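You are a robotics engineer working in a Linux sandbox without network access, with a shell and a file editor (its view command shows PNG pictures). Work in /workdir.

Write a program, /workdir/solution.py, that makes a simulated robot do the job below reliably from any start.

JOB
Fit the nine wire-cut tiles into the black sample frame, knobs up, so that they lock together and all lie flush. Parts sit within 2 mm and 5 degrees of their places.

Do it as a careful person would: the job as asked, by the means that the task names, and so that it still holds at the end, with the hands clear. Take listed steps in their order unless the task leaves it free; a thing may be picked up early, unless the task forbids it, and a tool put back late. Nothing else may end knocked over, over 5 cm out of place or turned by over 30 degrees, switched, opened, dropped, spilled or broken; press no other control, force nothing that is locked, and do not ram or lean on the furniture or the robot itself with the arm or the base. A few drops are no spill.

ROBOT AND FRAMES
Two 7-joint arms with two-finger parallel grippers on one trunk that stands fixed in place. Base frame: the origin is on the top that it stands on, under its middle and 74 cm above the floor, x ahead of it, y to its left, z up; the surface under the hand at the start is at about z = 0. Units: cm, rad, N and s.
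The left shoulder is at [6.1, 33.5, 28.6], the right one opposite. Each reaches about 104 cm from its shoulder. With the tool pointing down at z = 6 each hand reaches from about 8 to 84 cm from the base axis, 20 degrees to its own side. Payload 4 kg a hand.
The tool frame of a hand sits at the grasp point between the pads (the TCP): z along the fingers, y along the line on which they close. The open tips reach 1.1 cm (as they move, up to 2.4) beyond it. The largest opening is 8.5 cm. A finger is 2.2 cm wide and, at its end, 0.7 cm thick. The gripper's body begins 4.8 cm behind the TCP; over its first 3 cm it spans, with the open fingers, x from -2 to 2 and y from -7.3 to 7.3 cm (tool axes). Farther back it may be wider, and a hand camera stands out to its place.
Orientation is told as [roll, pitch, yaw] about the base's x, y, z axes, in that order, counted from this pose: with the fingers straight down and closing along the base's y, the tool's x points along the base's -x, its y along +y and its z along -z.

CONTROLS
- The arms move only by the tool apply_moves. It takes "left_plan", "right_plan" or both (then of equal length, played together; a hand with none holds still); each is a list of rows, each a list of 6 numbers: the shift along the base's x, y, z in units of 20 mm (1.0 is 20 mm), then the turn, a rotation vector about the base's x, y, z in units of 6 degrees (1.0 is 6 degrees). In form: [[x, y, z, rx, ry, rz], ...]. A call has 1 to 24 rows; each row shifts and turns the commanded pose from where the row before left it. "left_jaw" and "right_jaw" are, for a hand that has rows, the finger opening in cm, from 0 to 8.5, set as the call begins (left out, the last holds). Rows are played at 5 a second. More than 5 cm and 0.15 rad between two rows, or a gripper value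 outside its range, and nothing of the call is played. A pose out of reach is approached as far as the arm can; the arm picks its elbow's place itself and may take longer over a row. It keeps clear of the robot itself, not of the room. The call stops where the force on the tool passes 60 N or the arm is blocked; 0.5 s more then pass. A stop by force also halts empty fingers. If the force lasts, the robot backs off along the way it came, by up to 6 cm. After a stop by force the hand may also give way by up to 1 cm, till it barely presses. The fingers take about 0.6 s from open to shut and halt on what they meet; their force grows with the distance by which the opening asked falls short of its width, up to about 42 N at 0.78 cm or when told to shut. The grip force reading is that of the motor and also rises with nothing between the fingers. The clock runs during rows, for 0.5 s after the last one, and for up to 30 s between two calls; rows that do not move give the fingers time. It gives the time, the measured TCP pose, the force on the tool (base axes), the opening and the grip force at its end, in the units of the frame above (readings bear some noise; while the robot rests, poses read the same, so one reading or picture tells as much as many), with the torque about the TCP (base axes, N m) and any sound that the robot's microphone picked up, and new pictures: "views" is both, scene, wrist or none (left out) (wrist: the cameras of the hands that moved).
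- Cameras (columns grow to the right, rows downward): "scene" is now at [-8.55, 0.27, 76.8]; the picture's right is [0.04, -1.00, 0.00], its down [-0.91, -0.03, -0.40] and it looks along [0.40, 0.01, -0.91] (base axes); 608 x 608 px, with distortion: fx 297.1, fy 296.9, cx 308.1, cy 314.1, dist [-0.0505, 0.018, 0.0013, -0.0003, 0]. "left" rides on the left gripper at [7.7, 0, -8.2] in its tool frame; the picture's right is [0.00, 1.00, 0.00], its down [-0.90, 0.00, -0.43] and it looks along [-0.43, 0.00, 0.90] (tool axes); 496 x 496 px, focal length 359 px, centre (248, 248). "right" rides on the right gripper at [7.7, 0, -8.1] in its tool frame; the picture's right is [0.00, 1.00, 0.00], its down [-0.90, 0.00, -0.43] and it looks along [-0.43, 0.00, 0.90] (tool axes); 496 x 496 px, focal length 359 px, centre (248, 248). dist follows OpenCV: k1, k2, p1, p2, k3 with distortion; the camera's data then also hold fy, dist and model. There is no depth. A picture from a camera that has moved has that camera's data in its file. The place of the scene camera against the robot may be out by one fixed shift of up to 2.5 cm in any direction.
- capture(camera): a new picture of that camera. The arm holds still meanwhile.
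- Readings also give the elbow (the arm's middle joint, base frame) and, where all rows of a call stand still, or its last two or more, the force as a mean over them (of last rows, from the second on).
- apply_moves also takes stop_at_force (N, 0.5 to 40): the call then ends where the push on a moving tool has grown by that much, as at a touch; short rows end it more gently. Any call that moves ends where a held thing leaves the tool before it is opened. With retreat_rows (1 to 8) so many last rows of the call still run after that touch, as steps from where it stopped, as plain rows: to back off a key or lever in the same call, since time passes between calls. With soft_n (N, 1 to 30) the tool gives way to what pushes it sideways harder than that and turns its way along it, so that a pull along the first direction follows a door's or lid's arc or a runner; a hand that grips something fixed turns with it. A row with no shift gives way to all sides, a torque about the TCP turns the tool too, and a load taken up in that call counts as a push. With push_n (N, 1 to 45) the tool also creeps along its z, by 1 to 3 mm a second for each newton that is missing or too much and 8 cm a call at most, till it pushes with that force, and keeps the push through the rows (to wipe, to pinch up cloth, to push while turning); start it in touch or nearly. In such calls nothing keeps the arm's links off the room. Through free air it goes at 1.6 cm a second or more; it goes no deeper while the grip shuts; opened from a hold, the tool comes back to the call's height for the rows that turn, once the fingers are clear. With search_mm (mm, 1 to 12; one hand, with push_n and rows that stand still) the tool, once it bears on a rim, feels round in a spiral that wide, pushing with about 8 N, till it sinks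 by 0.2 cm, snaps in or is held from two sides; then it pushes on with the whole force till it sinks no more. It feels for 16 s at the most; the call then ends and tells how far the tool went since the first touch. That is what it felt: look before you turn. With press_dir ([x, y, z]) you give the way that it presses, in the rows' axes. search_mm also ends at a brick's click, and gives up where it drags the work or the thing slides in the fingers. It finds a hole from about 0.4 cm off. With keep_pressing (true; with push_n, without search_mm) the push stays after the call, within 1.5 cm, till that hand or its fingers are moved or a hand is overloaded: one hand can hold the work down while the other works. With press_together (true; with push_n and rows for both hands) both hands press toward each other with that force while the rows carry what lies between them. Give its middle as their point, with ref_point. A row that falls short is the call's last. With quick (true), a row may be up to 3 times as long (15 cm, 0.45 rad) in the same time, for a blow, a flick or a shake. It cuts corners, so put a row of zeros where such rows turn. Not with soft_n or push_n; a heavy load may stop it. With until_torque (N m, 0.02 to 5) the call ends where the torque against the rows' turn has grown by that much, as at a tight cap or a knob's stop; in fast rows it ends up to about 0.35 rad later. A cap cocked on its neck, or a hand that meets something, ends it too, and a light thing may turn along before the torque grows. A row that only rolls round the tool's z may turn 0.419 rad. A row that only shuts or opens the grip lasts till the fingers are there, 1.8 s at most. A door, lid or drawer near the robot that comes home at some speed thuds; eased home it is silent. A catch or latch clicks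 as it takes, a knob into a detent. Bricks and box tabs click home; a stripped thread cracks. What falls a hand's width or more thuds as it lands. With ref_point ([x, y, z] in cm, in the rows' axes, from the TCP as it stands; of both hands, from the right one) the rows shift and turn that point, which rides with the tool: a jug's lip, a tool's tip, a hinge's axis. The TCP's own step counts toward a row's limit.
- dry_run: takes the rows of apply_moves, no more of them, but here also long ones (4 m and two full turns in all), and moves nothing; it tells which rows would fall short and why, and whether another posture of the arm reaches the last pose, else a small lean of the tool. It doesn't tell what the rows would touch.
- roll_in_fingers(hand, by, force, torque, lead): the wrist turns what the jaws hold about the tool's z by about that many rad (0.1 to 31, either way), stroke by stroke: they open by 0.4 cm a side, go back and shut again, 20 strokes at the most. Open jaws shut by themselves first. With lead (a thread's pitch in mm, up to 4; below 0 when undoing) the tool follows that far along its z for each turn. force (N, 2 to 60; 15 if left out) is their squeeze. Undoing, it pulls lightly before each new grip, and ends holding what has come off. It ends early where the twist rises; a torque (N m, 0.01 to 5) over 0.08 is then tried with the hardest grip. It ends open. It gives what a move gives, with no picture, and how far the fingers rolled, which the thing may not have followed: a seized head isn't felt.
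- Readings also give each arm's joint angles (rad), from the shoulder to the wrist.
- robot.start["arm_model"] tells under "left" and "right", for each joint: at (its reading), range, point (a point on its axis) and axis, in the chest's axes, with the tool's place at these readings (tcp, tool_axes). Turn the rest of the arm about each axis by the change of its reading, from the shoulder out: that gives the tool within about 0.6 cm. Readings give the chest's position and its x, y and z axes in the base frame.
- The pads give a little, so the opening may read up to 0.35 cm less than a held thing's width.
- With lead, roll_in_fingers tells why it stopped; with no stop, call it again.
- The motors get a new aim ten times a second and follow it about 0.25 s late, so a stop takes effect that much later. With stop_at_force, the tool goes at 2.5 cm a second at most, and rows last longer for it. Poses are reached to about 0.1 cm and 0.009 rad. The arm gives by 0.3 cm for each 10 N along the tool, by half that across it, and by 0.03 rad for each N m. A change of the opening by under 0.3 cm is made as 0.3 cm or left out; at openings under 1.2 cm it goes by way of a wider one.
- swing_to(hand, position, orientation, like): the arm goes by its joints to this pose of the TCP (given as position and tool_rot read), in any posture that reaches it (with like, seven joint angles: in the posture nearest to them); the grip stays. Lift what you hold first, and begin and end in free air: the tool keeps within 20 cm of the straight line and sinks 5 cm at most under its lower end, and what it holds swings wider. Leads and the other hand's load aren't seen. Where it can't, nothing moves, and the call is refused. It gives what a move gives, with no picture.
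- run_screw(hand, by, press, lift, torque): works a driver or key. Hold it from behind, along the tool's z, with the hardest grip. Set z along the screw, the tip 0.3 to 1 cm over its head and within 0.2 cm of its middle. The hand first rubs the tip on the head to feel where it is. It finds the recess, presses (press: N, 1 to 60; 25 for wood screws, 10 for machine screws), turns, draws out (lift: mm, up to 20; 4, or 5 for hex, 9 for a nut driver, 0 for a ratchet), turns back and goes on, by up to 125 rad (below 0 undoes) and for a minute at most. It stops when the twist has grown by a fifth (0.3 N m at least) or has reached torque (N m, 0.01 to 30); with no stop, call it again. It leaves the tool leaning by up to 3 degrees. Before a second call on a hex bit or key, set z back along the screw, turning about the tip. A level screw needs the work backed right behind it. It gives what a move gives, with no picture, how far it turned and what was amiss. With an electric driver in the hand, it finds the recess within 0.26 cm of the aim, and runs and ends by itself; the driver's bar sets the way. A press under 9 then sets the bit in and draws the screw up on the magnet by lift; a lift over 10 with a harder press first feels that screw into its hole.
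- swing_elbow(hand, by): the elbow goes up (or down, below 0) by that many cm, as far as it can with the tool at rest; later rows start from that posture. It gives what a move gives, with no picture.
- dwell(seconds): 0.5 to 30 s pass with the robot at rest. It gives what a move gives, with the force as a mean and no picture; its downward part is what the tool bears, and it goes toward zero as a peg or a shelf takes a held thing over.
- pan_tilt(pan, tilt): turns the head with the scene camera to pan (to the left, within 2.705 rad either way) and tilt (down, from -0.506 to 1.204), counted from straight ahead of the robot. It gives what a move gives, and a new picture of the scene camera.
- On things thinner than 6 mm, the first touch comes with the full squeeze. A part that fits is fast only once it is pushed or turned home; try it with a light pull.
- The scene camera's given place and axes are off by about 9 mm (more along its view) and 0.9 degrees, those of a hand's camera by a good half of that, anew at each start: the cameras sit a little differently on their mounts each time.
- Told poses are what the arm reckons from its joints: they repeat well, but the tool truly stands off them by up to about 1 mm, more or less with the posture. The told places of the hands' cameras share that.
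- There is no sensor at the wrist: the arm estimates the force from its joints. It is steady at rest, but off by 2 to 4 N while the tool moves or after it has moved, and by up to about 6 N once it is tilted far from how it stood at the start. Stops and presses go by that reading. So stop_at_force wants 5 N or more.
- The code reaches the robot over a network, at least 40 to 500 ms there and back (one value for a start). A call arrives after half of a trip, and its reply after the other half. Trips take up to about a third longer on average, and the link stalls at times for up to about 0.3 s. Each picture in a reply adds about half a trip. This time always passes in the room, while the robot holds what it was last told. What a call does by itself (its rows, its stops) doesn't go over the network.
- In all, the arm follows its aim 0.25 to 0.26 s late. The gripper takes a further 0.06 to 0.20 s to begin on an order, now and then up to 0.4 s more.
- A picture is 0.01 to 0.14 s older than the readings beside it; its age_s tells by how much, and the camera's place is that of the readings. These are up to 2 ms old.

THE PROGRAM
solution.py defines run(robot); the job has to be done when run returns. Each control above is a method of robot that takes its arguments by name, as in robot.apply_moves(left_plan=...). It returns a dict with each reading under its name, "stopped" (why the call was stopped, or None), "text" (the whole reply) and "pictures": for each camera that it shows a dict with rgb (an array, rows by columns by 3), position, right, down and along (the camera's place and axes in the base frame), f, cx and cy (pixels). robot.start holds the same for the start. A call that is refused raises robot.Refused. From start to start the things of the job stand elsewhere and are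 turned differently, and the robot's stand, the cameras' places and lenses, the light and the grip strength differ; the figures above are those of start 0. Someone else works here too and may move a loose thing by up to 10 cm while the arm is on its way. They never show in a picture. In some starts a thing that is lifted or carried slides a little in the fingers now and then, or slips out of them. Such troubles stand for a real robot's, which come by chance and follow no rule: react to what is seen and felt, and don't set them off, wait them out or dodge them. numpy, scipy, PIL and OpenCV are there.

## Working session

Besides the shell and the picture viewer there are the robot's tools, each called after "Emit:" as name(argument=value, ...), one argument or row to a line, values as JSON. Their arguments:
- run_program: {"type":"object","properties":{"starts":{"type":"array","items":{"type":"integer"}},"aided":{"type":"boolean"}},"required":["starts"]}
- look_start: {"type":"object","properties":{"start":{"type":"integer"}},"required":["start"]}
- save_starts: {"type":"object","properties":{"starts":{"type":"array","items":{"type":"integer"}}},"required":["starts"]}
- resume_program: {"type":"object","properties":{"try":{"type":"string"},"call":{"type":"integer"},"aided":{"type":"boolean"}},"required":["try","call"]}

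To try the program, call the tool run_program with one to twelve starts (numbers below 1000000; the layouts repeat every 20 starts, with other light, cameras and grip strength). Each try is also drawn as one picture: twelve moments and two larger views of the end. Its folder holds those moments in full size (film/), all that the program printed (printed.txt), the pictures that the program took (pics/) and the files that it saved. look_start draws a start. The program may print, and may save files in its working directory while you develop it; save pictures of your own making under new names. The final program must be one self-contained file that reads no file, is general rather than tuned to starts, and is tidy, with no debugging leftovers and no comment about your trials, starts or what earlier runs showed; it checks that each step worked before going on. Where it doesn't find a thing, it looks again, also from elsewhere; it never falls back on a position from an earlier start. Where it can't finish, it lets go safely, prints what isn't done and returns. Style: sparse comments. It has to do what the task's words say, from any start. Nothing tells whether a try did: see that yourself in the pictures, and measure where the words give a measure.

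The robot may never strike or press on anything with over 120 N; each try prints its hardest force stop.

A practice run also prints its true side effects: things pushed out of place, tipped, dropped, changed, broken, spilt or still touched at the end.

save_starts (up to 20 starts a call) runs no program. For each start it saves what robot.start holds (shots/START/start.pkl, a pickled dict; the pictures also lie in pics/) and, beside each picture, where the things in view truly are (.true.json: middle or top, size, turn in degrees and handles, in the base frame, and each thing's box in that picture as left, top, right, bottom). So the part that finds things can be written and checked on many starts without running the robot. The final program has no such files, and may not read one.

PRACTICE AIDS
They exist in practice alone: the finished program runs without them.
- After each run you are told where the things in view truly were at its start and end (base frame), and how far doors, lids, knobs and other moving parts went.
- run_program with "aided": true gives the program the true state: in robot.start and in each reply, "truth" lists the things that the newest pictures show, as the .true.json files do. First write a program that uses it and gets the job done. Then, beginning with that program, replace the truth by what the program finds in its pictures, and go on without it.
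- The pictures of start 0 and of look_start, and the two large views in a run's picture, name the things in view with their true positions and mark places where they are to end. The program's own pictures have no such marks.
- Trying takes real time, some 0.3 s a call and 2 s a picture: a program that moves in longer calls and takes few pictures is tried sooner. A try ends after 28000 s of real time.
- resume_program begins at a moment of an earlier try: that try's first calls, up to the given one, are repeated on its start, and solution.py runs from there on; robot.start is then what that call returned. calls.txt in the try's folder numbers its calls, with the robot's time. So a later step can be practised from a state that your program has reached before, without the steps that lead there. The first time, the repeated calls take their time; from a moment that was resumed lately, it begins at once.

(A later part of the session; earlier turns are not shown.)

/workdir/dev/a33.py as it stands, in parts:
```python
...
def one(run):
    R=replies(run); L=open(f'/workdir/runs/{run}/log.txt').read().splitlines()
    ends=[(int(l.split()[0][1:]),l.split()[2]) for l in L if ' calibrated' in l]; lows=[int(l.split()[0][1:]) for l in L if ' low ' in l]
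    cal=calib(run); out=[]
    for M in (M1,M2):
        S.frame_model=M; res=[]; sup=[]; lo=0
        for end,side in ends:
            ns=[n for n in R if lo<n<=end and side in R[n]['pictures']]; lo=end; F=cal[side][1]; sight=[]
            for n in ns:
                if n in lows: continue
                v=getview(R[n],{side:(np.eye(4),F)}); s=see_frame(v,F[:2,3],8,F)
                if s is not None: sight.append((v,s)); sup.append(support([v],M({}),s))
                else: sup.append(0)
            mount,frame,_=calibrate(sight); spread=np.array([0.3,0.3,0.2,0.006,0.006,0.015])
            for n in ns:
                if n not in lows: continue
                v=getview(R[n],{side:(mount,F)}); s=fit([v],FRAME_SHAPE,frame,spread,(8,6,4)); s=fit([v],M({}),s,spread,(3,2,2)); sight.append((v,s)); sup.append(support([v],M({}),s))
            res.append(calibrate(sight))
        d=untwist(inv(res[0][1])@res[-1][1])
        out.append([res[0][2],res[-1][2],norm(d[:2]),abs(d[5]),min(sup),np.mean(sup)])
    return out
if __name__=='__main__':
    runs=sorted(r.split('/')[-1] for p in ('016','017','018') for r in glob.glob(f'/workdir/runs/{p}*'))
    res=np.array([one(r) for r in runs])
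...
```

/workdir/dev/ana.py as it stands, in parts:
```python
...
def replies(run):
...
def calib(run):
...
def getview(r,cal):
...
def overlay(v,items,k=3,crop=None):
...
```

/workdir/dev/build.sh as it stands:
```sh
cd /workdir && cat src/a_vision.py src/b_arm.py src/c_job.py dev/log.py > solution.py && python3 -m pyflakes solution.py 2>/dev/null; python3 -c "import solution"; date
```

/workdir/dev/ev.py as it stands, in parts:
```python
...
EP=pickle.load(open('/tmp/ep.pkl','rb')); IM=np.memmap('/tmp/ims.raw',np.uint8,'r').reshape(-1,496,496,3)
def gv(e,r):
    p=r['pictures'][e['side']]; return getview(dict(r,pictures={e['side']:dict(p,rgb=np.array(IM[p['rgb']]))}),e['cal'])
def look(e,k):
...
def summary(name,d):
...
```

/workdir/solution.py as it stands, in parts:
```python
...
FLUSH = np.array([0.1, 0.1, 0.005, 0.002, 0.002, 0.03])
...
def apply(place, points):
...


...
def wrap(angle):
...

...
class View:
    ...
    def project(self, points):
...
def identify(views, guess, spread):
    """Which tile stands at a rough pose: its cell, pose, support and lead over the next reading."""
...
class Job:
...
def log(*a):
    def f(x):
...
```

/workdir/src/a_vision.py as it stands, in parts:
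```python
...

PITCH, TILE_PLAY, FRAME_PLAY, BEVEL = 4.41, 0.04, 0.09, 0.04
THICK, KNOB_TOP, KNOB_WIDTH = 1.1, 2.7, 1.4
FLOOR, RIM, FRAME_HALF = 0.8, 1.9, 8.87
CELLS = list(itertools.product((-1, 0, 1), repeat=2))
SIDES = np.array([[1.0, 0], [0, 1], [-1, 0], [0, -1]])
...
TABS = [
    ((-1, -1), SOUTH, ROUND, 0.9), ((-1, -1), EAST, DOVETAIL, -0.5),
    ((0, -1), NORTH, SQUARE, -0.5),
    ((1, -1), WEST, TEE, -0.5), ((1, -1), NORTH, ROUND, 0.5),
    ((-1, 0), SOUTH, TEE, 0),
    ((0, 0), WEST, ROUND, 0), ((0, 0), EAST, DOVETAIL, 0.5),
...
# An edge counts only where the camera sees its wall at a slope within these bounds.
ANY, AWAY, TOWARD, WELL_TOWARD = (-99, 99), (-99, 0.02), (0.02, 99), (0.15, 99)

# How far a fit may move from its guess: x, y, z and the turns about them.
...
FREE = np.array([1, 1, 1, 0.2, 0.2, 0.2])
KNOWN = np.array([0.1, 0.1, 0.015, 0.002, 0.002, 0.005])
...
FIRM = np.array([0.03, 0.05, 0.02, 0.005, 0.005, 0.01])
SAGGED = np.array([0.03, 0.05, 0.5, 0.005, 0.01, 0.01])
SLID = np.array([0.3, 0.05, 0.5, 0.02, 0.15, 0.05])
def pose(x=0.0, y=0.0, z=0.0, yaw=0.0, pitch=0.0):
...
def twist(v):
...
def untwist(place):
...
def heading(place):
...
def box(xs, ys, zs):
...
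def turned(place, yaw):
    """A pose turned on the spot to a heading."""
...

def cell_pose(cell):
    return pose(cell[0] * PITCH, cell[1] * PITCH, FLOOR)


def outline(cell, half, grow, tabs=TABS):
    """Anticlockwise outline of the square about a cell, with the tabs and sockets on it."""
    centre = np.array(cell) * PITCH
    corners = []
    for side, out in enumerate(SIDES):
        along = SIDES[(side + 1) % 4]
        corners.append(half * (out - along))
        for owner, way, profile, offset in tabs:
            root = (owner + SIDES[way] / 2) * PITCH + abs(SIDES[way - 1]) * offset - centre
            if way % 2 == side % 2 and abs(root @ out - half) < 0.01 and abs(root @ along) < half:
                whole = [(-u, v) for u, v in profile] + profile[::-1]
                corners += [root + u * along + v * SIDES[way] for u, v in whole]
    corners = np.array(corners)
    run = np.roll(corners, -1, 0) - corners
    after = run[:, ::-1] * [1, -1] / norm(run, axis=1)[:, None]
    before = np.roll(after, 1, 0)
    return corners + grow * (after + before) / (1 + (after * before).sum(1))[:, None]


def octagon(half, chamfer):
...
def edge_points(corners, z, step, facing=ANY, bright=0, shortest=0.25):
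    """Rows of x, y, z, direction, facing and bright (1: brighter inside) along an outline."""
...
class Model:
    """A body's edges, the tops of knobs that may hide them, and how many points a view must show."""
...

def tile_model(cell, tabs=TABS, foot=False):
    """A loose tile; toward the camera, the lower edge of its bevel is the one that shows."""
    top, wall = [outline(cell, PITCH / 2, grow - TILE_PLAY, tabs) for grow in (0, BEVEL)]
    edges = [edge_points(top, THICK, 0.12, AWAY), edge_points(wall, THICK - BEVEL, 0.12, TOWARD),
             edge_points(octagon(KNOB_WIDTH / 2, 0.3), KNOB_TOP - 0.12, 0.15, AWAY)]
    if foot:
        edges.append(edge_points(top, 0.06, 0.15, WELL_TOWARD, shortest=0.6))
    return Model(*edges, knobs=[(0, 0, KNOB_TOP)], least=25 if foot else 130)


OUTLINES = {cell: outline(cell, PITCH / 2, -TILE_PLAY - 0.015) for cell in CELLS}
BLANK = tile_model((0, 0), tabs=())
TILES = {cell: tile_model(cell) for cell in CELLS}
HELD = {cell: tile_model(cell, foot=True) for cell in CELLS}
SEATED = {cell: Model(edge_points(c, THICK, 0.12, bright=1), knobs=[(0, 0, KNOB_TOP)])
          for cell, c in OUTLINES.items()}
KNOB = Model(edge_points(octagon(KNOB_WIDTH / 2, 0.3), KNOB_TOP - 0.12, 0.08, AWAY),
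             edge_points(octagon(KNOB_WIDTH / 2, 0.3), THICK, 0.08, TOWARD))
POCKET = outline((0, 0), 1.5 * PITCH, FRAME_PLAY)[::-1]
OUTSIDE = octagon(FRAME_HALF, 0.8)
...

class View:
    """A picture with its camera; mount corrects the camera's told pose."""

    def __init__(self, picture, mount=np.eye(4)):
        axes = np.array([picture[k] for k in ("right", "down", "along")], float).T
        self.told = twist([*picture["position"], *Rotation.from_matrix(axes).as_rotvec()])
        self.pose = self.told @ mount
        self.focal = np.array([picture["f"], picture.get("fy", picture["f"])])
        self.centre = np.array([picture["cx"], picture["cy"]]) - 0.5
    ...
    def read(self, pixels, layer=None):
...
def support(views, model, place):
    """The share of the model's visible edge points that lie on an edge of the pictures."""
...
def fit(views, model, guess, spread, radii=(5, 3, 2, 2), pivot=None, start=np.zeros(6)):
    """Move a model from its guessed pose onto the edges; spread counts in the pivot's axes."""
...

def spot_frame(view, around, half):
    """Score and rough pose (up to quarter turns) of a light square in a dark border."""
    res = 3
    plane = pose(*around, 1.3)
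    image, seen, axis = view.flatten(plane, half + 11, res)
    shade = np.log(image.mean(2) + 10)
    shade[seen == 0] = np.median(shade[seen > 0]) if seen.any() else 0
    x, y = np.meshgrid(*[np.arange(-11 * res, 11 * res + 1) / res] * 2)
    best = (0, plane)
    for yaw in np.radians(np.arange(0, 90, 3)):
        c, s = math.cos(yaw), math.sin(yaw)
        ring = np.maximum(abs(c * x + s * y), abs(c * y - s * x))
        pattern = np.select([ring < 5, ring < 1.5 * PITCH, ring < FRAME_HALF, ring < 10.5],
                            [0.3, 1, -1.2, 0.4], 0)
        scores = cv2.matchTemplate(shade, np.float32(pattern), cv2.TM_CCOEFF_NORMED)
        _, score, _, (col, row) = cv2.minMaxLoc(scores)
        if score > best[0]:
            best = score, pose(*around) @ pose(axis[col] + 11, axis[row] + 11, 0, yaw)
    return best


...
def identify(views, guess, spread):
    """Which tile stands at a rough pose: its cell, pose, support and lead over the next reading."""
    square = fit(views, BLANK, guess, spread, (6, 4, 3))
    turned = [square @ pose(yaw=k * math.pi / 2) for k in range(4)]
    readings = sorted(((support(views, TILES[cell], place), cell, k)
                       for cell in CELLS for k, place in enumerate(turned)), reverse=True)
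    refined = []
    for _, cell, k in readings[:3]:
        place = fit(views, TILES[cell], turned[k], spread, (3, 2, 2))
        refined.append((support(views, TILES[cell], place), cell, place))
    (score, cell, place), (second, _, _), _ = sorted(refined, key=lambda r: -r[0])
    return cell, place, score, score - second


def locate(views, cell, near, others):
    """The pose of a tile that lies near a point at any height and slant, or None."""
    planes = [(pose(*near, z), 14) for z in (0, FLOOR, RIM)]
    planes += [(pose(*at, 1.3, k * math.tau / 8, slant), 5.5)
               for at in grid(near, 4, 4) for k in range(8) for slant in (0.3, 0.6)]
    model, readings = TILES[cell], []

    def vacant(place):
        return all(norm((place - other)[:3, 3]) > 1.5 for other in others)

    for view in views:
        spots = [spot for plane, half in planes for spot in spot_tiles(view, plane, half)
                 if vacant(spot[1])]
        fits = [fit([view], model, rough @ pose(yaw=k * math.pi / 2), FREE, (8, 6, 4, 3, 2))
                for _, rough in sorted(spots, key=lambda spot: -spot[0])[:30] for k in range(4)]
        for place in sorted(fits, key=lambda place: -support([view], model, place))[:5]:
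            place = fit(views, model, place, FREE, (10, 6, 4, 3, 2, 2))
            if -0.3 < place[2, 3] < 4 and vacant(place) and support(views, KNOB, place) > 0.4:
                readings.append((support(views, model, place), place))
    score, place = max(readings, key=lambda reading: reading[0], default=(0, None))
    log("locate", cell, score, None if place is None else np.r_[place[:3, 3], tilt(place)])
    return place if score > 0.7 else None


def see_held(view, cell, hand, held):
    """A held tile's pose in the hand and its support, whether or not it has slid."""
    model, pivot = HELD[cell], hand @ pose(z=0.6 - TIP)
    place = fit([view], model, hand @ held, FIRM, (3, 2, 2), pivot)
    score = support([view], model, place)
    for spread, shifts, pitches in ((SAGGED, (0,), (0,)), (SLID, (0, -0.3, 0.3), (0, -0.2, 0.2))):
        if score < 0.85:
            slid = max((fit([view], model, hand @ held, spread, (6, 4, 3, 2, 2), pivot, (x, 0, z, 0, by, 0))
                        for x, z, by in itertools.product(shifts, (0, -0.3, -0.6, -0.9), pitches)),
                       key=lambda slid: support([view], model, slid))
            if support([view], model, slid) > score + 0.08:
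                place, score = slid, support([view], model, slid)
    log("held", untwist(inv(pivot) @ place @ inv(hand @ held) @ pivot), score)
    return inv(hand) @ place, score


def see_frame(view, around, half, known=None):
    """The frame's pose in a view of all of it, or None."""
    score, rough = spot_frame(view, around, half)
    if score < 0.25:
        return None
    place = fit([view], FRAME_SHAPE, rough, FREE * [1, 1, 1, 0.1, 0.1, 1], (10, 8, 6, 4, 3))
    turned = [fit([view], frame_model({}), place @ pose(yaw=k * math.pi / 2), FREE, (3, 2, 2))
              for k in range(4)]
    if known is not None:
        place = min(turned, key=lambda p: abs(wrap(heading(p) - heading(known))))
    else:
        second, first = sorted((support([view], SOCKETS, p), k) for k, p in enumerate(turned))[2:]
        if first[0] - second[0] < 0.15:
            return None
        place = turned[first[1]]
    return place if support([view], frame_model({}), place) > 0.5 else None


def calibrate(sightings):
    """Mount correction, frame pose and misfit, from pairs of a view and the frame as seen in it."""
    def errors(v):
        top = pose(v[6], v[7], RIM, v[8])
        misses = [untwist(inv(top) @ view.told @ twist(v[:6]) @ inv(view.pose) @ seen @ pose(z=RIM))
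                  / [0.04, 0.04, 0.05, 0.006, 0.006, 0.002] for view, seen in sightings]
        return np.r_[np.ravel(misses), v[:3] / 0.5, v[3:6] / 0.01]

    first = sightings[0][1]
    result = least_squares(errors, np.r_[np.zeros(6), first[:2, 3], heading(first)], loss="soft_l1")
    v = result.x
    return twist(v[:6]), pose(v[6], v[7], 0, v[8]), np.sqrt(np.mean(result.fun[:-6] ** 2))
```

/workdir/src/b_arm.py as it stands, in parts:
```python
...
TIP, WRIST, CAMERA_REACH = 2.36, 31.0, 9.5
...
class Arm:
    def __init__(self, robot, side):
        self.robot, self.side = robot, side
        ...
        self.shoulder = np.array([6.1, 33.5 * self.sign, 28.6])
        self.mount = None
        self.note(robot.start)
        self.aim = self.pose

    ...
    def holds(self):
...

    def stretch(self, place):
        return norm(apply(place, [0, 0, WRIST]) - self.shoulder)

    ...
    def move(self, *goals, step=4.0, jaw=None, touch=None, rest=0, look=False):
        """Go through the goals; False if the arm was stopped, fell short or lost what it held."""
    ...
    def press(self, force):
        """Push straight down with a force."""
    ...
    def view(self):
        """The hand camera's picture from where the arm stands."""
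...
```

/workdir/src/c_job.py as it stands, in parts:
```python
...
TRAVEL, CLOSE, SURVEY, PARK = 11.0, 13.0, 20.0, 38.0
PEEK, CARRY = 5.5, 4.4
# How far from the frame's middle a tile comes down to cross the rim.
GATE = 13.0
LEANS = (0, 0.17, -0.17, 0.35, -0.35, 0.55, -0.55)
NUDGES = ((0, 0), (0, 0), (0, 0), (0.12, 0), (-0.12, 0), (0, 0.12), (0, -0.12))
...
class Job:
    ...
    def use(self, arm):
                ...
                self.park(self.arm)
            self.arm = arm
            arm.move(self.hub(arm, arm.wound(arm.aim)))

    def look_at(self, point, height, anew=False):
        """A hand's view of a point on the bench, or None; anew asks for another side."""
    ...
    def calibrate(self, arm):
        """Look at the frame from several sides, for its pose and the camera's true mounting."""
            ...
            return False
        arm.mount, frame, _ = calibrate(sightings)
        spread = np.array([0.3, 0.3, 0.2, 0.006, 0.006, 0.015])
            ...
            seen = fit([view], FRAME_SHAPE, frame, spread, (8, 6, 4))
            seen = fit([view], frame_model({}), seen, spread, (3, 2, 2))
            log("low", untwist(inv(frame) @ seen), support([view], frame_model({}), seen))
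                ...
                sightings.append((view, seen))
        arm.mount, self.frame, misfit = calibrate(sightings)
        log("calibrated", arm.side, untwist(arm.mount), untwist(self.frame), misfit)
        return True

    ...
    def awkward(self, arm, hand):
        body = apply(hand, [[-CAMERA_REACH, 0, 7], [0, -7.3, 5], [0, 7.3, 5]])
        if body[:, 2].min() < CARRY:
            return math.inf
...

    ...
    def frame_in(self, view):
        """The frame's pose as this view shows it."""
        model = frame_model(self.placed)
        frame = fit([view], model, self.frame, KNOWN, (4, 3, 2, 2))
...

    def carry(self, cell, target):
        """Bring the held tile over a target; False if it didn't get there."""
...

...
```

```bash
cd /workdir; cp -r src dev/src_018; cp solution.py dev/good_018.py; python3 - <<'E'
import re
p='src/a_vision.py'; s=open(p).read()
def rep(a,b):
    global s
    assert s.count(a)==1,(s.count(a),a); s=s.replace(a,b)
rep('''PITCH, TILE_PLAY, FRAME_PLAY, BEVEL = 4.41, 0.04, 0.09, 0.04
''','''PITCH, TILE_BEVEL, FRAME_BEVEL = 4.41, 0.04, 0.1
''')
rep('FLOOR, RIM, FRAME_HALF = 0.8, 1.9, 8.87','FLOOR, RIM, FRAME_HALF = 0.8, 1.9, 8.92')
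rep('''ANY, AWAY, TOWARD, WELL_TOWARD = (-99, 99), (-99, 0.02), (0.02, 99), (0.15, 99)
''','''ANY, AWAY, TOWARD = (-99, 99), (-99, 0.02), (0.02, 99)
WELL_TOWARD, NOT_FAR_AWAY = (0.15, 99), (-0.35, 99)
''')
rep('def outline(cell, half, grow, tabs=TABS):','def outline(cell, half, tabs=TABS):')
rep('''    corners = np.array(corners)
    run = np.roll(corners, -1, 0) - corners
''','''    return np.array(corners)


def grown(corners, by):
    run = np.roll(corners, -1, 0) - corners
''')
rep('corners + grow * (after','corners + by * (after')
rep('''    top, wall = [outline(cell, PITCH / 2, grow - TILE_PLAY, tabs) for grow in (0, BEVEL)]
    edges = [edge_points(top, THICK, 0.12, AWAY), edge_points(wall, THICK - BEVEL, 0.12, TOWARD),
''','''    wall = outline(cell, PITCH / 2, tabs)
    top = grown(wall, -TILE_BEVEL)
    edges = [edge_points(top, THICK, 0.12, AWAY),
             edge_points(wall, THICK - TILE_BEVEL, 0.12, TOWARD),
''')
rep('''OUTLINES = {cell: outline(cell, PITCH / 2, -TILE_PLAY - 0.015) for cell in CELLS}
''','''def rim_edges(wall, step):
    """Both edges of the bevel on a wall of the frame."""
    lower = [edge_points(wall, RIM - FRAME_BEVEL, step, facing) for facing in (AWAY, WELL_TOWARD)]
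    return np.vstack([*lower, edge_points(grown(wall, -FRAME_BEVEL), RIM, step, NOT_FAR_AWAY)])


OUTLINES = {cell: grown(outline(cell, PITCH / 2), -TILE_BEVEL - 0.015) for cell in CELLS}
''')
a=s.index('POCKET = outline('); b=s.index('class View:')
s=s[:a]+'''POCKET = outline((0, 0), 1.5 * PITCH)[::-1]
OUTSIDE = octagon(FRAME_HALF, 0.86)
FRAME_SHAPE = Model(edge_points(POCKET, RIM - FRAME_BEVEL, 0.3, AWAY, shortest=1),
                    edge_points(POCKET, FLOOR, 0.3, WELL_TOWARD, shortest=1),
                    edge_points(OUTSIDE, RIM - FRAME_BEVEL, 0.3, AWAY))
SOCKETS = Model([row for row in rim_edges(POCKET, 0.1) if abs(row[:2]).max() > 1.5 * PITCH + 0.2])


def frame_model(placed):
    """The frame's top edges, with the tiles that lie in it (their poses by cell)."""
    pocket, tiles = rim_edges(POCKET, 0.25), []
    for cell, place in placed.items():
        middle = place[:2, 3]
        pocket = pocket[abs(pocket[:, :2] - middle).max(1) > PITCH / 2 + 0.95]
        tiles.append(edge_points(OUTLINES[cell] @ place[:2, :2].T + middle, RIM, 0.25, bright=1))
    return Model(rim_edges(OUTSIDE, 0.25), pocket, *tiles,
                 knobs=[(*place[:2, 3], FLOOR + KNOB_TOP) for place in placed.values()])


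EMPTY_FRAME = frame_model({})


'''+s[b:]
s=s.replace('frame_model({}), ','EMPTY_FRAME, ')
rep('''    turned = [square @ pose(yaw=k * math.pi / 2) for k in range(4)]
    readings = sorted(((support(views, TILES[cell], place), cell, k)
                       for cell in CELLS for k, place in enumerate(turned)), reverse=True)
''','''    turns = quarter_turns(square)
    readings = sorted(((support(views, TILES[cell], place), cell, k)
                       for cell in CELLS for k, place in enumerate(turns)), reverse=True)
''')
rep('TILES[cell], turned[k], spread','TILES[cell], turns[k], spread')
rep('''def cell_pose(cell):''','''def quarter_turns(place):
    return [place @ pose(yaw=k * math.pi / 2) for k in range(4)]


def cell_pose(cell):''')
rep('''        fits = [fit([view], model, rough @ pose(yaw=k * math.pi / 2), FREE, (8, 6, 4, 3, 2))
                for _, rough in sorted(spots, key=lambda spot: -spot[0])[:30] for k in range(4)]
''','''        fits = [fit([view], model, guess, FREE, (8, 6, 4, 3, 2))
                for _, rough in sorted(spots, key=lambda spot: -spot[0])[:30]
                for guess in quarter_turns(rough)]
''')
rep('''    turned = [fit([view], EMPTY_FRAME, place @ pose(yaw=k * math.pi / 2), FREE, (3, 2, 2))
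              for k in range(4)]
''','''    turns = [fit([view], EMPTY_FRAME, guess, FREE, (3, 2, 2)) for guess in quarter_turns(place)]
''')
rep('place = min(turned, key','place = min(turns, key'); rep('in enumerate(turned))[2:]','in enumerate(turns))[2:]'); rep('place = turned[first[1]]','place = turns[first[1]]')
rep('''def spot_frame(view''','''def best_fit(view, model, guess, starts, *terms):
    """The support and pose of the best of the fits from several starts."""
    fits = [fit([view], model, guess, *terms, start=start) for start in starts]
    return max(((support([view], model, place), place) for place in fits), key=lambda f: f[0])


def spot_frame(view''')
a=s.index('    model, pivot = HELD[cell], hand @ pose(z=0.6 - TIP)'); b=s.index('    log("held"')
s=s[:a]+'''    model, pivot = HELD[cell], hand @ pose(z=0.6 - TIP)
    place = fit([view], model, hand @ held, FIRM, (3, 2, 2), pivot)
    score = support([view], model, place)
    for spread, shifts, pitches in ((SAGGED, (0,), (0,)), (SLID, (0, -0.3, 0.3), (0, -0.2, 0.2))):
        if score < 0.85:
            starts = [(x, 0, z, 0, by, 0) for x, z, by in box(shifts, (0, -0.3, -0.6, -0.9), pitches)]
            rival, slid = best_fit(view, model, hand @ held, starts, spread, (6, 4, 3, 2, 2), pivot)
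            if rival > score + 0.08:
                score, place = rival, slid
'''+s[b:]
rep('"""Mount correction, frame pose and misfit, from pairs of a view and the frame as seen in it."""','"""Mount correction and frame pose, from pairs of a view and the frame as seen in it."""')
rep('''    result = least_squares(errors, np.r_[np.zeros(6), first[:2, 3], heading(first)], loss="soft_l1")
    v = result.x
    return twist(v[:6]), pose(v[6], v[7], 0, v[8]), np.sqrt(np.mean(result.fun[:-6] ** 2))
''','''    v = least_squares(errors, np.r_[np.zeros(6), first[:2, 3], heading(first)], loss="soft_l1").x
    log("misfit", float(np.sqrt(np.mean(errors(v)[:-6] ** 2))))
    return twist(v[:6]), pose(v[6], v[7], 0, v[8])
''')
open(p,'w').write(s)

p='src/b_arm.py'; s=open(p).read()
rep('        self.mount = None\n','        self.mount = self.frame = None\n')
open(p,'w').write(s)

p='src/c_job.py'; s=open(p).read()
s=s.replace('frame_model({})','EMPTY_FRAME')
rep('arm.mount, frame, _ = calibrate(sightings)','arm.mount, frame = calibrate(sightings)')
rep('''        arm.mount, self.frame, misfit = calibrate(sightings)
''','''        arm.mount, arm.frame = calibrate(sightings)
        self.frame = arm.frame
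''')
rep(', untwist(self.frame), misfit)',', untwist(self.frame))')
rep('''            self.arm = arm
            arm.move(self.hub''','''            self.arm = arm
            if arm.frame is not None:
                self.frame = arm.frame
            arm.move(self.hub''')
a=s.index('        model = frame_model(self.placed)'); b=s.index('    def carry(self')
print(s[a:b])
s=s[:a]+'''        starts = [(*shift, 0, 0, 0, 0) for shift in ((0, 0), *(0.1 * SIDES))]
        score, frame = best_fit(view, frame_model(self.placed), self.frame, starts, KNOWN, (3, 2, 2))
        log("frame", untwist(inv(self.frame) @ frame), score)
        return frame if score > 0.4 else self.frame

'''+s[b:]
open(p,'w').write(s)
E
sed -n '/def insert/,/return False$/p' src/c_job.py | head -5; sed -n '/def insert/,/def put_down/p' src/c_job.py; sed -n '/def pick/,/def let_go/p' src/c_job.py
```

```text
        model = frame_model(self.placed)
        frame = fit([view], model, self.frame, KNOWN, (4, 3, 2, 2))
        log("frame", untwist(inv(self.frame) @ frame), support([view], model, frame))
        return frame


    def insert(self, cell):
        """Line the held tile up with its cell and press it home; False if it won't go."""
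        arm = self.arm
        for attempt, nudge in enumerate(NUDGES):
            if not arm.holds():
    def insert(self, cell):
        """Line the held tile up with its cell and press it home; False if it won't go."""
        arm = self.arm
        for attempt, nudge in enumerate(NUDGES):
            if not arm.holds():
                return False
            view = arm.view()
            held, score = see_held(view, cell, arm.pose, self.held)
            if score < 0.6:
                return False
            self.held = held
            view.hide(apply(arm.pose @ held, box((-3, 3), (-3, 3), (0, THICK))))
            seat = self.frame_in(view) @ cell_pose(cell) @ pose(*nudge) @ inv(held)
            lead = arm.settle(raised(seat, THICK + 0.35))
            log("settled", untwist(inv(seat) @ arm.pose))
            if arm.holds():
                arm.move(lead @ raised(seat, -0.08), step=0.2, touch=6)
            log("down", untwist(inv(seat) @ arm.pose), arm.reply[arm.side + "_ft_force"])
            if arm.holds() and (attempt or arm.pose[2, 3] < seat[2, 3] + 0.7):
                arm.press(14)
                log("pressed", untwist(inv(seat) @ arm.pose), arm.reply[arm.side + "_ft_force"])
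                if arm.pose[2, 3] < seat[2, 3] + 0.2:
                    return True
            arm.move(raised(arm.aim, seat[2, 3] + THICK + 0.8 - arm.aim[2, 3]), step=0.5, look=True)
        return False

    def put_down(self):
    def pick(self, cell, hold, approach):
        """Grip a tile by its knob and note its pose in the hand; False if that fails."""
        arm, place = self.arm, self.loose[cell]
        spread = LEVEL if on_bench(place) else PERCHED
        for _ in range(3):
            arm.move(*approach, jaw=OPEN, look=True)
            seen, there, score, lead = identify([arm.view()], place, spread)
            log("peek", cell, seen, untwist(inv(place) @ there), score, lead)
            if (seen != cell or score < (0.85 if on_bench(place) else 0.65)
                    or abs(wrap(heading(there) - heading(place))) > 0.3):
                self.find_again(cell, place[:2, 3])
                return False
            shift, place = norm((there - place)[:3, 3]), there
            approach = [place @ hold @ pose(z=PEEK)]
            if shift < 0.4:
                break
        hand = place @ hold
        if arm.move(hand @ pose(z=2.5), hand, step=1.0, touch=10):
            arm.move(jaw=0, rest=3)
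            arm.move(look=True)
            if arm.holds():
                view, centred = arm.view(), inv(arm.pose) @ place
                centred[1, 3] = 0
                place = fit([view], HELD[cell], arm.pose @ centred,
                            spread * [0.2, 0.2, 0.2, 1, 1, 0.1], (7, 5, 3, 2, 2))
                score = support([view], HELD[cell], place)
                log("gripped", arm.opening, untwist(hold @ inv(arm.pose) @ place), score)
                if score > 0.6:
                    self.held = inv(arm.pose) @ place
                    del self.loose[cell]
                    return True
        log("pick failed", arm.reply["stopped"], arm.opening)
        self.let_go()
        self.find_again(cell, place[:2, 3])
        return False

    def let_go(self):
```

```bash
cd /workdir; python3 - <<'E'
p='src/c_job.py'; s=open(p).read()
def rep(a,b):
    global s
    assert s.count(a)==1,(s.count(a),a); s=s.replace(a,b)
rep('''            if arm.holds() and (attempt or arm.pose[2, 3] < seat[2, 3] + 0.7):
                arm.press(14)
''','''            if arm.holds() and (attempt or arm.above(seat) < ENTERED):
                arm.press(14)
                if HOME <= arm.above(seat) < ENTERED:
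                    arm.press(14)
''')
rep('''                if arm.pose[2, 3] < seat[2, 3] + 0.2:
''','''                if arm.above(seat) < HOME:
''')
rep('''LEANS = (''','''# How far above its seat a tile counts as entered, and as home.
ENTERED, HOME = 0.7, 0.2
LEANS = (''')
rep('seen, there, score, lead = identify([arm.view()]','seen, there, score, _ = identify([arm.view()]')
rep('untwist(inv(place) @ there), score, lead)','untwist(inv(place) @ there), score)')
rep('''PEEK, CARRY = 5.5, 4.4
''','''PEEK, CARRY = 5.5, 4.4
# How low the gripper's body may come.
HEADROOM = 4.4
''')
rep('if body[:, 2].min() < CARRY:','if body[:, 2].min() < HEADROOM:')
open(p,'w').write(s)
p='src/b_arm.py'; s=open(p).read()
rep('''    def stretch(self, place):''','''    def above(self, place):
        return self.pose[2, 3] - place[2, 3]

    def stretch(self, place):''')
open(p,'w').write(s)
E
sh dev/build.sh; cd dev; cat > a34.py <<'E'
from ev import *
import solution as S, good_018 as G
S.log=G.log=lambda *a:0
def lead(M,v,F):
    score,rough=M.spot_frame(v,F[:2,3],8)
    place=M.fit([v],M.FRAME_SHAPE,rough,FREE*[1,1,1,.1,.1,1],(10,8,6,4,3)); m=M.frame_model({})
    T=[M.fit([v],m,g,FREE,(3,2,2)) for g in quarter_turns(place)]; k=np.argmin([abs(wrap(heading(p)-heading(F))) for p in T])
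    s=[M.support([v],M.SOCKETS,p) for p in T]
    return s[k]-max(np.delete(s,k)),M.support([v],m,T[k]),T[k]
def one(run):
    R=replies(run); L=open(f'/workdir/runs/{run}/log.txt').read().splitlines()
    ends=[(int(l.split()[0][1:]),l.split()[2]) for l in L if ' calibrated' in l]; lows=[int(l.split()[0][1:]) for l in L if ' low ' in l]
    cal=calib(run); lo=0; A=[]; B=[]
    for end,side in ends:
        ns=[n for n in R if lo<n<=end and side in R[n]['pictures']]; lo=end; F=cal[side][1]; sight=[]
        for n in ns:
            if n in lows: continue
            v=getview(R[n],{side:(np.eye(4),F)}); a=lead(G,v,F); b=lead(S,v,F); A.append([a[0],b[0],a[1],b[1]])
            if b[1]>.5: sight.append((v,b[2]))
            if b[1]<.65 or b[0]<.15: print(run,n,A[-1])
        mount,frame=calibrate(sight); spread=np.array([0.3,0.3,0.2,0.006,0.006,0.015]); sup=[]
        for n in ns:
            if n not in lows: continue
            v=getview(R[n],{side:(mount,F)}); s=fit([v],FRAME_SHAPE,frame,spread,(8,6,4)); s=fit([v],EMPTY_FRAME,s,spread,(3,2,2)); sight.append((v,s)); sup.append(support([v],EMPTY_FRAME,s))
        S.log=lambda k,m:B.append([m,min(sup)]); calibrate(sight); S.log=lambda *a:0
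    return A,B
if __name__=='__main__':
    runs=sorted(r.split('/')[-1] for p in ('014','015','016','017','018') for r in glob.glob(f'/workdir/runs/{p}*'))
    with Pool(2) as p: res=p.map(one,runs,1)
    A=np.vstack([r[0] for r in res]); B=np.vstack([r[1] for r in res])
    print(len(A)); print(np.percentile(A,[0,5,50],axis=0)); print(B.mean(0),B.min(0),B.max(0))
E
time OMP_NUM_THREADS=1 python3 a34.py
```

```text
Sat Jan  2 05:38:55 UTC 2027
216
[[-0.023  0.329  0.641  0.718]
 [ 0.453  0.366  0.837  0.766]
 [ 0.552  0.445  0.956  0.852]]
[0.696 0.849] [0.281 0.694] [1.355 0.926]
real	0m25.878s
user	0m49.256s
sys	0m1.379s
```

```bash
cd /workdir/dev; cat > a35.py <<'E'
from ev import *
import solution as S
S.log=lambda *a:0
ST=[(*s,0,0,0,0) for s in ((0,0),*(0.1*SIDES))]
def seated(c,ga,gt,zt):
    w=outline(c,PITCH/2)
    return Model(edge_points(grown(w,ga),THICK,.12,AWAY,bright=1),edge_points(grown(w,gt),THICK-zt,.12,TOWARD,bright=1),knobs=[(0,0,KNOB_TOP)])
PAR=[(-.055,-.055,0),(-.055,-.015,.04),(-.04,0,.04),(-.04,-.02,.02),(-.03,-.03,0),(-.04,-.04,0)]
MS={(c,p):seated(c,*p) for c in CELLS for p in PAR}
def one(i):
    e=EP[i]; c=e['cell']; v,h=look(e,-1); out={}; Fa=e['cal'][e['side']][1]; vc=gv(e,e['rc'])
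    s,Q=best_fit(vc,frame_model(e['placed']),Fa,ST,KNOWN,(3,2,2)); s2,P=best_fit(v,frame_model(e['placed']),Fa,ST,KNOWN,(3,2,2))
    out['ins vs check']=np.r_[untwist(inv(P@cell_pose(c)@inv(h))@Q@cell_pose(c)@inv(h)),min(s,s2)]
    for p in PAR:
        T=fit([vc],MS[c,p],Q@cell_pose(c),FLUSH,(3,2,2)); co=inv(Q@cell_pose(c))@T
        out['co '+str(p)]=np.r_[untwist(h@co@inv(h)),support([vc],MS[c,p],T)]
        out['er '+str(p)]=np.r_[untwist(inv(P@cell_pose(c)@co@inv(h))@e['H']),0]
    return out
if __name__=='__main__':
    with Pool(2) as p: res=p.map(one,range(len(EP)))
    for k in sorted(res[0]): summary(k.replace('0.','.').replace(' ',''),[r[k] for r in res])
E
time OMP_NUM_THREADS=1 python3 a35.py
```

```text
co(-.03,-.03,0)        360 mean [-0.024 -0.004 -0.     0.001] sd [0.045 0.034 0.008 0.005] r50/90/99/max [0.043 0.091 0.13  0.17 ] sup [0.618 0.845 0.966]
co(-.04,-.02,.02)      360 mean [-0.009 -0.004 -0.001  0.001] sd [0.046 0.034 0.008 0.005] r50/90/99/max [0.043 0.092 0.131 0.172] sup [0.649 0.852 0.974]
co(-.04,-.04,0)        360 mean [-0.028 -0.004  0.001  0.001] sd [0.045 0.034 0.008 0.005] r50/90/99/max [0.042 0.09  0.13  0.169] sup [0.657 0.869 0.986]
co(-.04,0,.04)         360 mean [ 0.012 -0.004 -0.002  0.   ] sd [0.047 0.034 0.009 0.005] r50/90/99/max [0.043 0.092 0.13  0.174] sup [0.63  0.809 0.929]
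co(-.055,-.015,.04)    360 mean [ 0.004 -0.004 -0.001  0.001] sd [0.046 0.034 0.008 0.005] r50/90/99/max [0.043 0.091 0.132 0.173] sup [0.667 0.862 0.976]
co(-.055,-.055,0)      360 mean [-0.034 -0.003  0.002  0.001] sd [0.044 0.034 0.009 0.005] r50/90/99/max [0.041 0.087 0.13  0.17 ] sup [0.7   0.87  0.983]
er(-.03,-.03,0)        360 mean [ 0.032  0.    -0.045 -0.001] sd [0.037 0.028 0.049 0.005] r50/90/99/max [0.038 0.065 0.107 0.221] sup [0. 0. 0.]
er(-.04,-.02,.02)      360 mean [ 0.016 -0.    -0.044 -0.001] sd [0.037 0.028 0.049 0.005] r50/90/99/max [0.038 0.067 0.106 0.208] sup [0. 0. 0.]
er(-.04,-.04,0)        360 mean [ 0.036 -0.    -0.046 -0.001] sd [0.038 0.028 0.049 0.005] r50/90/99/max [0.037 0.067 0.108 0.225] sup [0. 0. 0.]
er(-.04,0,.04)         360 mean [-0.005 -0.    -0.043 -0.001] sd [0.038 0.028 0.05  0.005] r50/90/99/max [0.039 0.07  0.11  0.191] sup [0. 0. 0.]
er(-.055,-.015,.04)    360 mean [ 0.003 -0.    -0.044 -0.001] sd [0.038 0.028 0.05  0.004] r50/90/99/max [0.039 0.067 0.106 0.204] sup [0. 0. 0.]
er(-.055,-.055,0)      360 mean [ 0.041 -0.    -0.048 -0.001] sd [0.038 0.028 0.049 0.004] r50/90/99/max [0.037 0.068 0.108 0.243] sup [0. 0. 0.]
insvscheck             360 mean [ 0.004 -0.001  0.003  0.   ] sd [0.022 0.024 0.017 0.001] r50/90/99/max [0.023 0.048 0.093 0.13 ] sup [0.62  0.715 0.814]
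real	0m22.485s
user	0m42.485s
sys	0m1.049s
```

```bash
cd /workdir; python3 - <<'E'
p='src/a_vision.py'; s=open(p).read()
def rep(a,b):
    global s
    assert s.count(a)==1,(s.count(a),a); s=s.replace(a,b)
a=s.index('def tile_model('); b=s.index('def rim_edges(')
s=s[:a]+'''def tile_edges(wall, z, step, bright=0):
    """A tile's top edges; toward the camera, the lower edge of its bevel is the one that shows."""
    return np.vstack([edge_points(grown(wall, -TILE_BEVEL), z, step, AWAY, bright),
                      edge_points(wall, z - TILE_BEVEL, step, TOWARD, bright)])


def tile_model(cell, tabs=TABS, foot=False):
    wall = outline(cell, PITCH / 2, tabs)
    edges = [tile_edges(wall, THICK, 0.12),
             edge_points(octagon(KNOB_WIDTH / 2, 0.3), KNOB_TOP - 0.12, 0.15, AWAY)]
    if foot:
        edges.append(edge_points(grown(wall, -TILE_BEVEL), 0.06, 0.15, WELL_TOWARD, shortest=0.6))
    return Model(*edges, knobs=[(0, 0, KNOB_TOP)], least=25 if foot else 130)


'''+s[b:]
rep('grown(outline(cell, PITCH / 2), -TILE_BEVEL - 0.015)','grown(outline(cell, PITCH / 2), -0.015)')
rep('''Model(edge_points(c, THICK, 0.12, bright=1), knobs=[(0, 0, KNOB_TOP)])
          for cell, c in OUTLINES.items()}''','''Model(tile_edges(wall, THICK, 0.12, bright=1), knobs=[(0, 0, KNOB_TOP)])
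          for cell, wall in OUTLINES.items()}''')
rep('tiles.append(edge_points(OUTLINES','tiles.append(tile_edges(OUTLINES')
open(p,'w').write(s)
E
sh dev/build.sh; cd dev; cat > a36.py <<'E'
from ev import *
import solution as S, good_018 as G
S.log=lambda *a:0
for c in CELLS: assert np.allclose(S.HELD[c].edges,G.HELD[c].edges) and np.allclose(S.TILES[c].edges,G.TILES[c].edges)
ST=[(*s,0,0,0,0) for s in ((0,0),*(0.1*SIDES))]
def one(run):
    res=[]; placed={}
    for e in [e for e in EP if e['run']==run]:
        c=e['cell']; v,h=look(e,-1); out={}; Fa=e['cal'][e['side']][1]; vc=gv(e,e['rc'])
        pl={k:placed.get(k,p) for k,p in e['placed'].items()}
        s,Q=best_fit(vc,frame_model(pl),Fa,ST,KNOWN,(3,2,2)); s2,P=best_fit(v,frame_model(pl),Fa,ST,KNOWN,(3,2,2))
        out['ins vs check']=np.r_[untwist(inv(P@cell_pose(c)@inv(h))@Q@cell_pose(c)@inv(h)),min(s,s2)]
        T=fit([vc],SEATED[c],Q@cell_pose(c),FLUSH,(3,2,2)); co=inv(Q@cell_pose(c))@T; placed[c]=inv(Q)@T
        out['co']=np.r_[untwist(h@co@inv(h)),support([vc],SEATED[c],T)]
        out['co cell']=np.r_[untwist(co),support([vc],KNOB,T)]
        out['er']=np.r_[untwist(inv(P@cell_pose(c)@co@inv(h))@e['H']),0]
        res.append(out)
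    return res
if __name__=='__main__':
    with Pool(2) as p: res=sum(p.map(one,sorted({e['run'] for e in EP}),1),[])
    for k in sorted(res[0]): summary(k,[r[k] for r in res])
    print(np.sort([r['co'][6] for r in res])[:6])
E
time OMP_NUM_THREADS=1 python3 a36.py
```

```text
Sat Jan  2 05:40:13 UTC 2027
co                     360 mean [ 0.    -0.002 -0.001  0.001] sd [0.045 0.034 0.007 0.005] r50/90/99/max [0.042 0.089 0.132 0.169] sup [0.667 0.863 0.977]
co cell                360 mean [ 0.012  0.008 -0.     0.001] sd [0.042 0.035 0.001 0.005] r50/90/99/max [0.039 0.087 0.136 0.176] sup [0.696 0.903 0.98 ]
er                     360 mean [ 0.005 -0.    -0.053 -0.001] sd [0.037 0.027 0.048 0.004] r50/90/99/max [0.036 0.068 0.112 0.207] sup [0. 0. 0.]
ins vs check           360 mean [ 0.004 -0.001  0.002 -0.   ] sd [0.021 0.022 0.015 0.001] r50/90/99/max [0.024 0.045 0.069 0.084] sup [0.659 0.732 0.815]
[0.51  0.528 0.637 0.662 0.671 0.679]
real	0m22.264s
user	0m42.082s
sys	0m0.725s
```

```bash
cd /workdir/dev; cat > a37.py <<'E'
from ev import *
import solution as S, good_018 as G
S.log=lambda *a:0
ST=[(*s,0,0,0,0) for s in ((0,0),*(0.1*SIDES))]
ims=[]
for e in EP:
    c=e['cell']; Fa=e['cal'][e['side']][1]; vc=gv(e,e['rc'])
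    s,Q=best_fit(vc,frame_model(e['placed']),Fa,ST,KNOWN,(3,2,2))
    T=fit([vc],SEATED[c],Q@cell_pose(c),FLUSH,(3,2,2)); s=support([vc],SEATED[c],T)
    T0=fit([vc],G.SEATED[c],Q@cell_pose(c),FLUSH,(3,2,2)); s0=support([vc],G.SEATED[c],T0)
    if min(s,s0)<.7:
        s2,T2=best_fit(vc,SEATED[c],Q@cell_pose(c),ST,FLUSH,(3,2,2))
        print(e['run'],c,'%.2f old %.2f multi %.2f'%(s,s0,s2),untwist(inv(Q@cell_pose(c))@T),untwist(inv(Q@cell_pose(c))@T2)[:2])
        x,y=np.int32(vc.project(apply(T,[0,0,THICK])))
        ims.append(overlay(vc,[(SEATED[c],T)],4,(x-75,y-70,x+75,y+60)))
ims+=[ims[0]*0]*8
cv2.imwrite('/tmp/b.png',np.vstack([np.hstack(ims[:3]),np.hstack(ims[3:6])]))
E
time OMP_NUM_THREADS=1 python3 a37.py
```

```text
013_start11 (0, 0) 0.68 old 0.72 multi 0.69 [ 0.033 -0.008 -0.     0.    -0.     0.004] [ 0.032 -0.007]
013_start12 (0, 0) 0.66 old 0.62 multi 0.67 [ 0.017  0.135 -0.001 -0.     0.    -0.015] [0.016 0.135]
014_start16 (0, 0) 0.69 old 0.71 multi 0.69 [ 0.029 -0.054 -0.001  0.     0.     0.007] [ 0.031 -0.054]
015_start21 (0, 0) 0.68 old 0.71 multi 0.68 [ 0.057  0.013 -0.     0.     0.     0.005] [0.058 0.013]
015_start23 (0, 0) 0.64 old 0.69 multi 0.64 [ 0.048 -0.004 -0.001  0.     0.     0.005] [ 0.048 -0.004]
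015_start26 (0, 0) 0.53 old 0.52 multi 0.55 [ 0.039 -0.123  0.     0.    -0.    -0.016] [ 0.031 -0.119]
018_start109 (0, 0) 0.67 old 0.71 multi 0.67 [ 0.112  0.004 -0.001  0.     0.     0.   ] [0.111 0.004]
018_start110 (0, 1) 0.50 old 0.51 multi 0.98 [ 0.001 -0.064  0.001 -0.    -0.    -0.   ] [ 0.244 -0.067]
real	0m24.847s
user	0m24.327s
sys	0m0.507s
```

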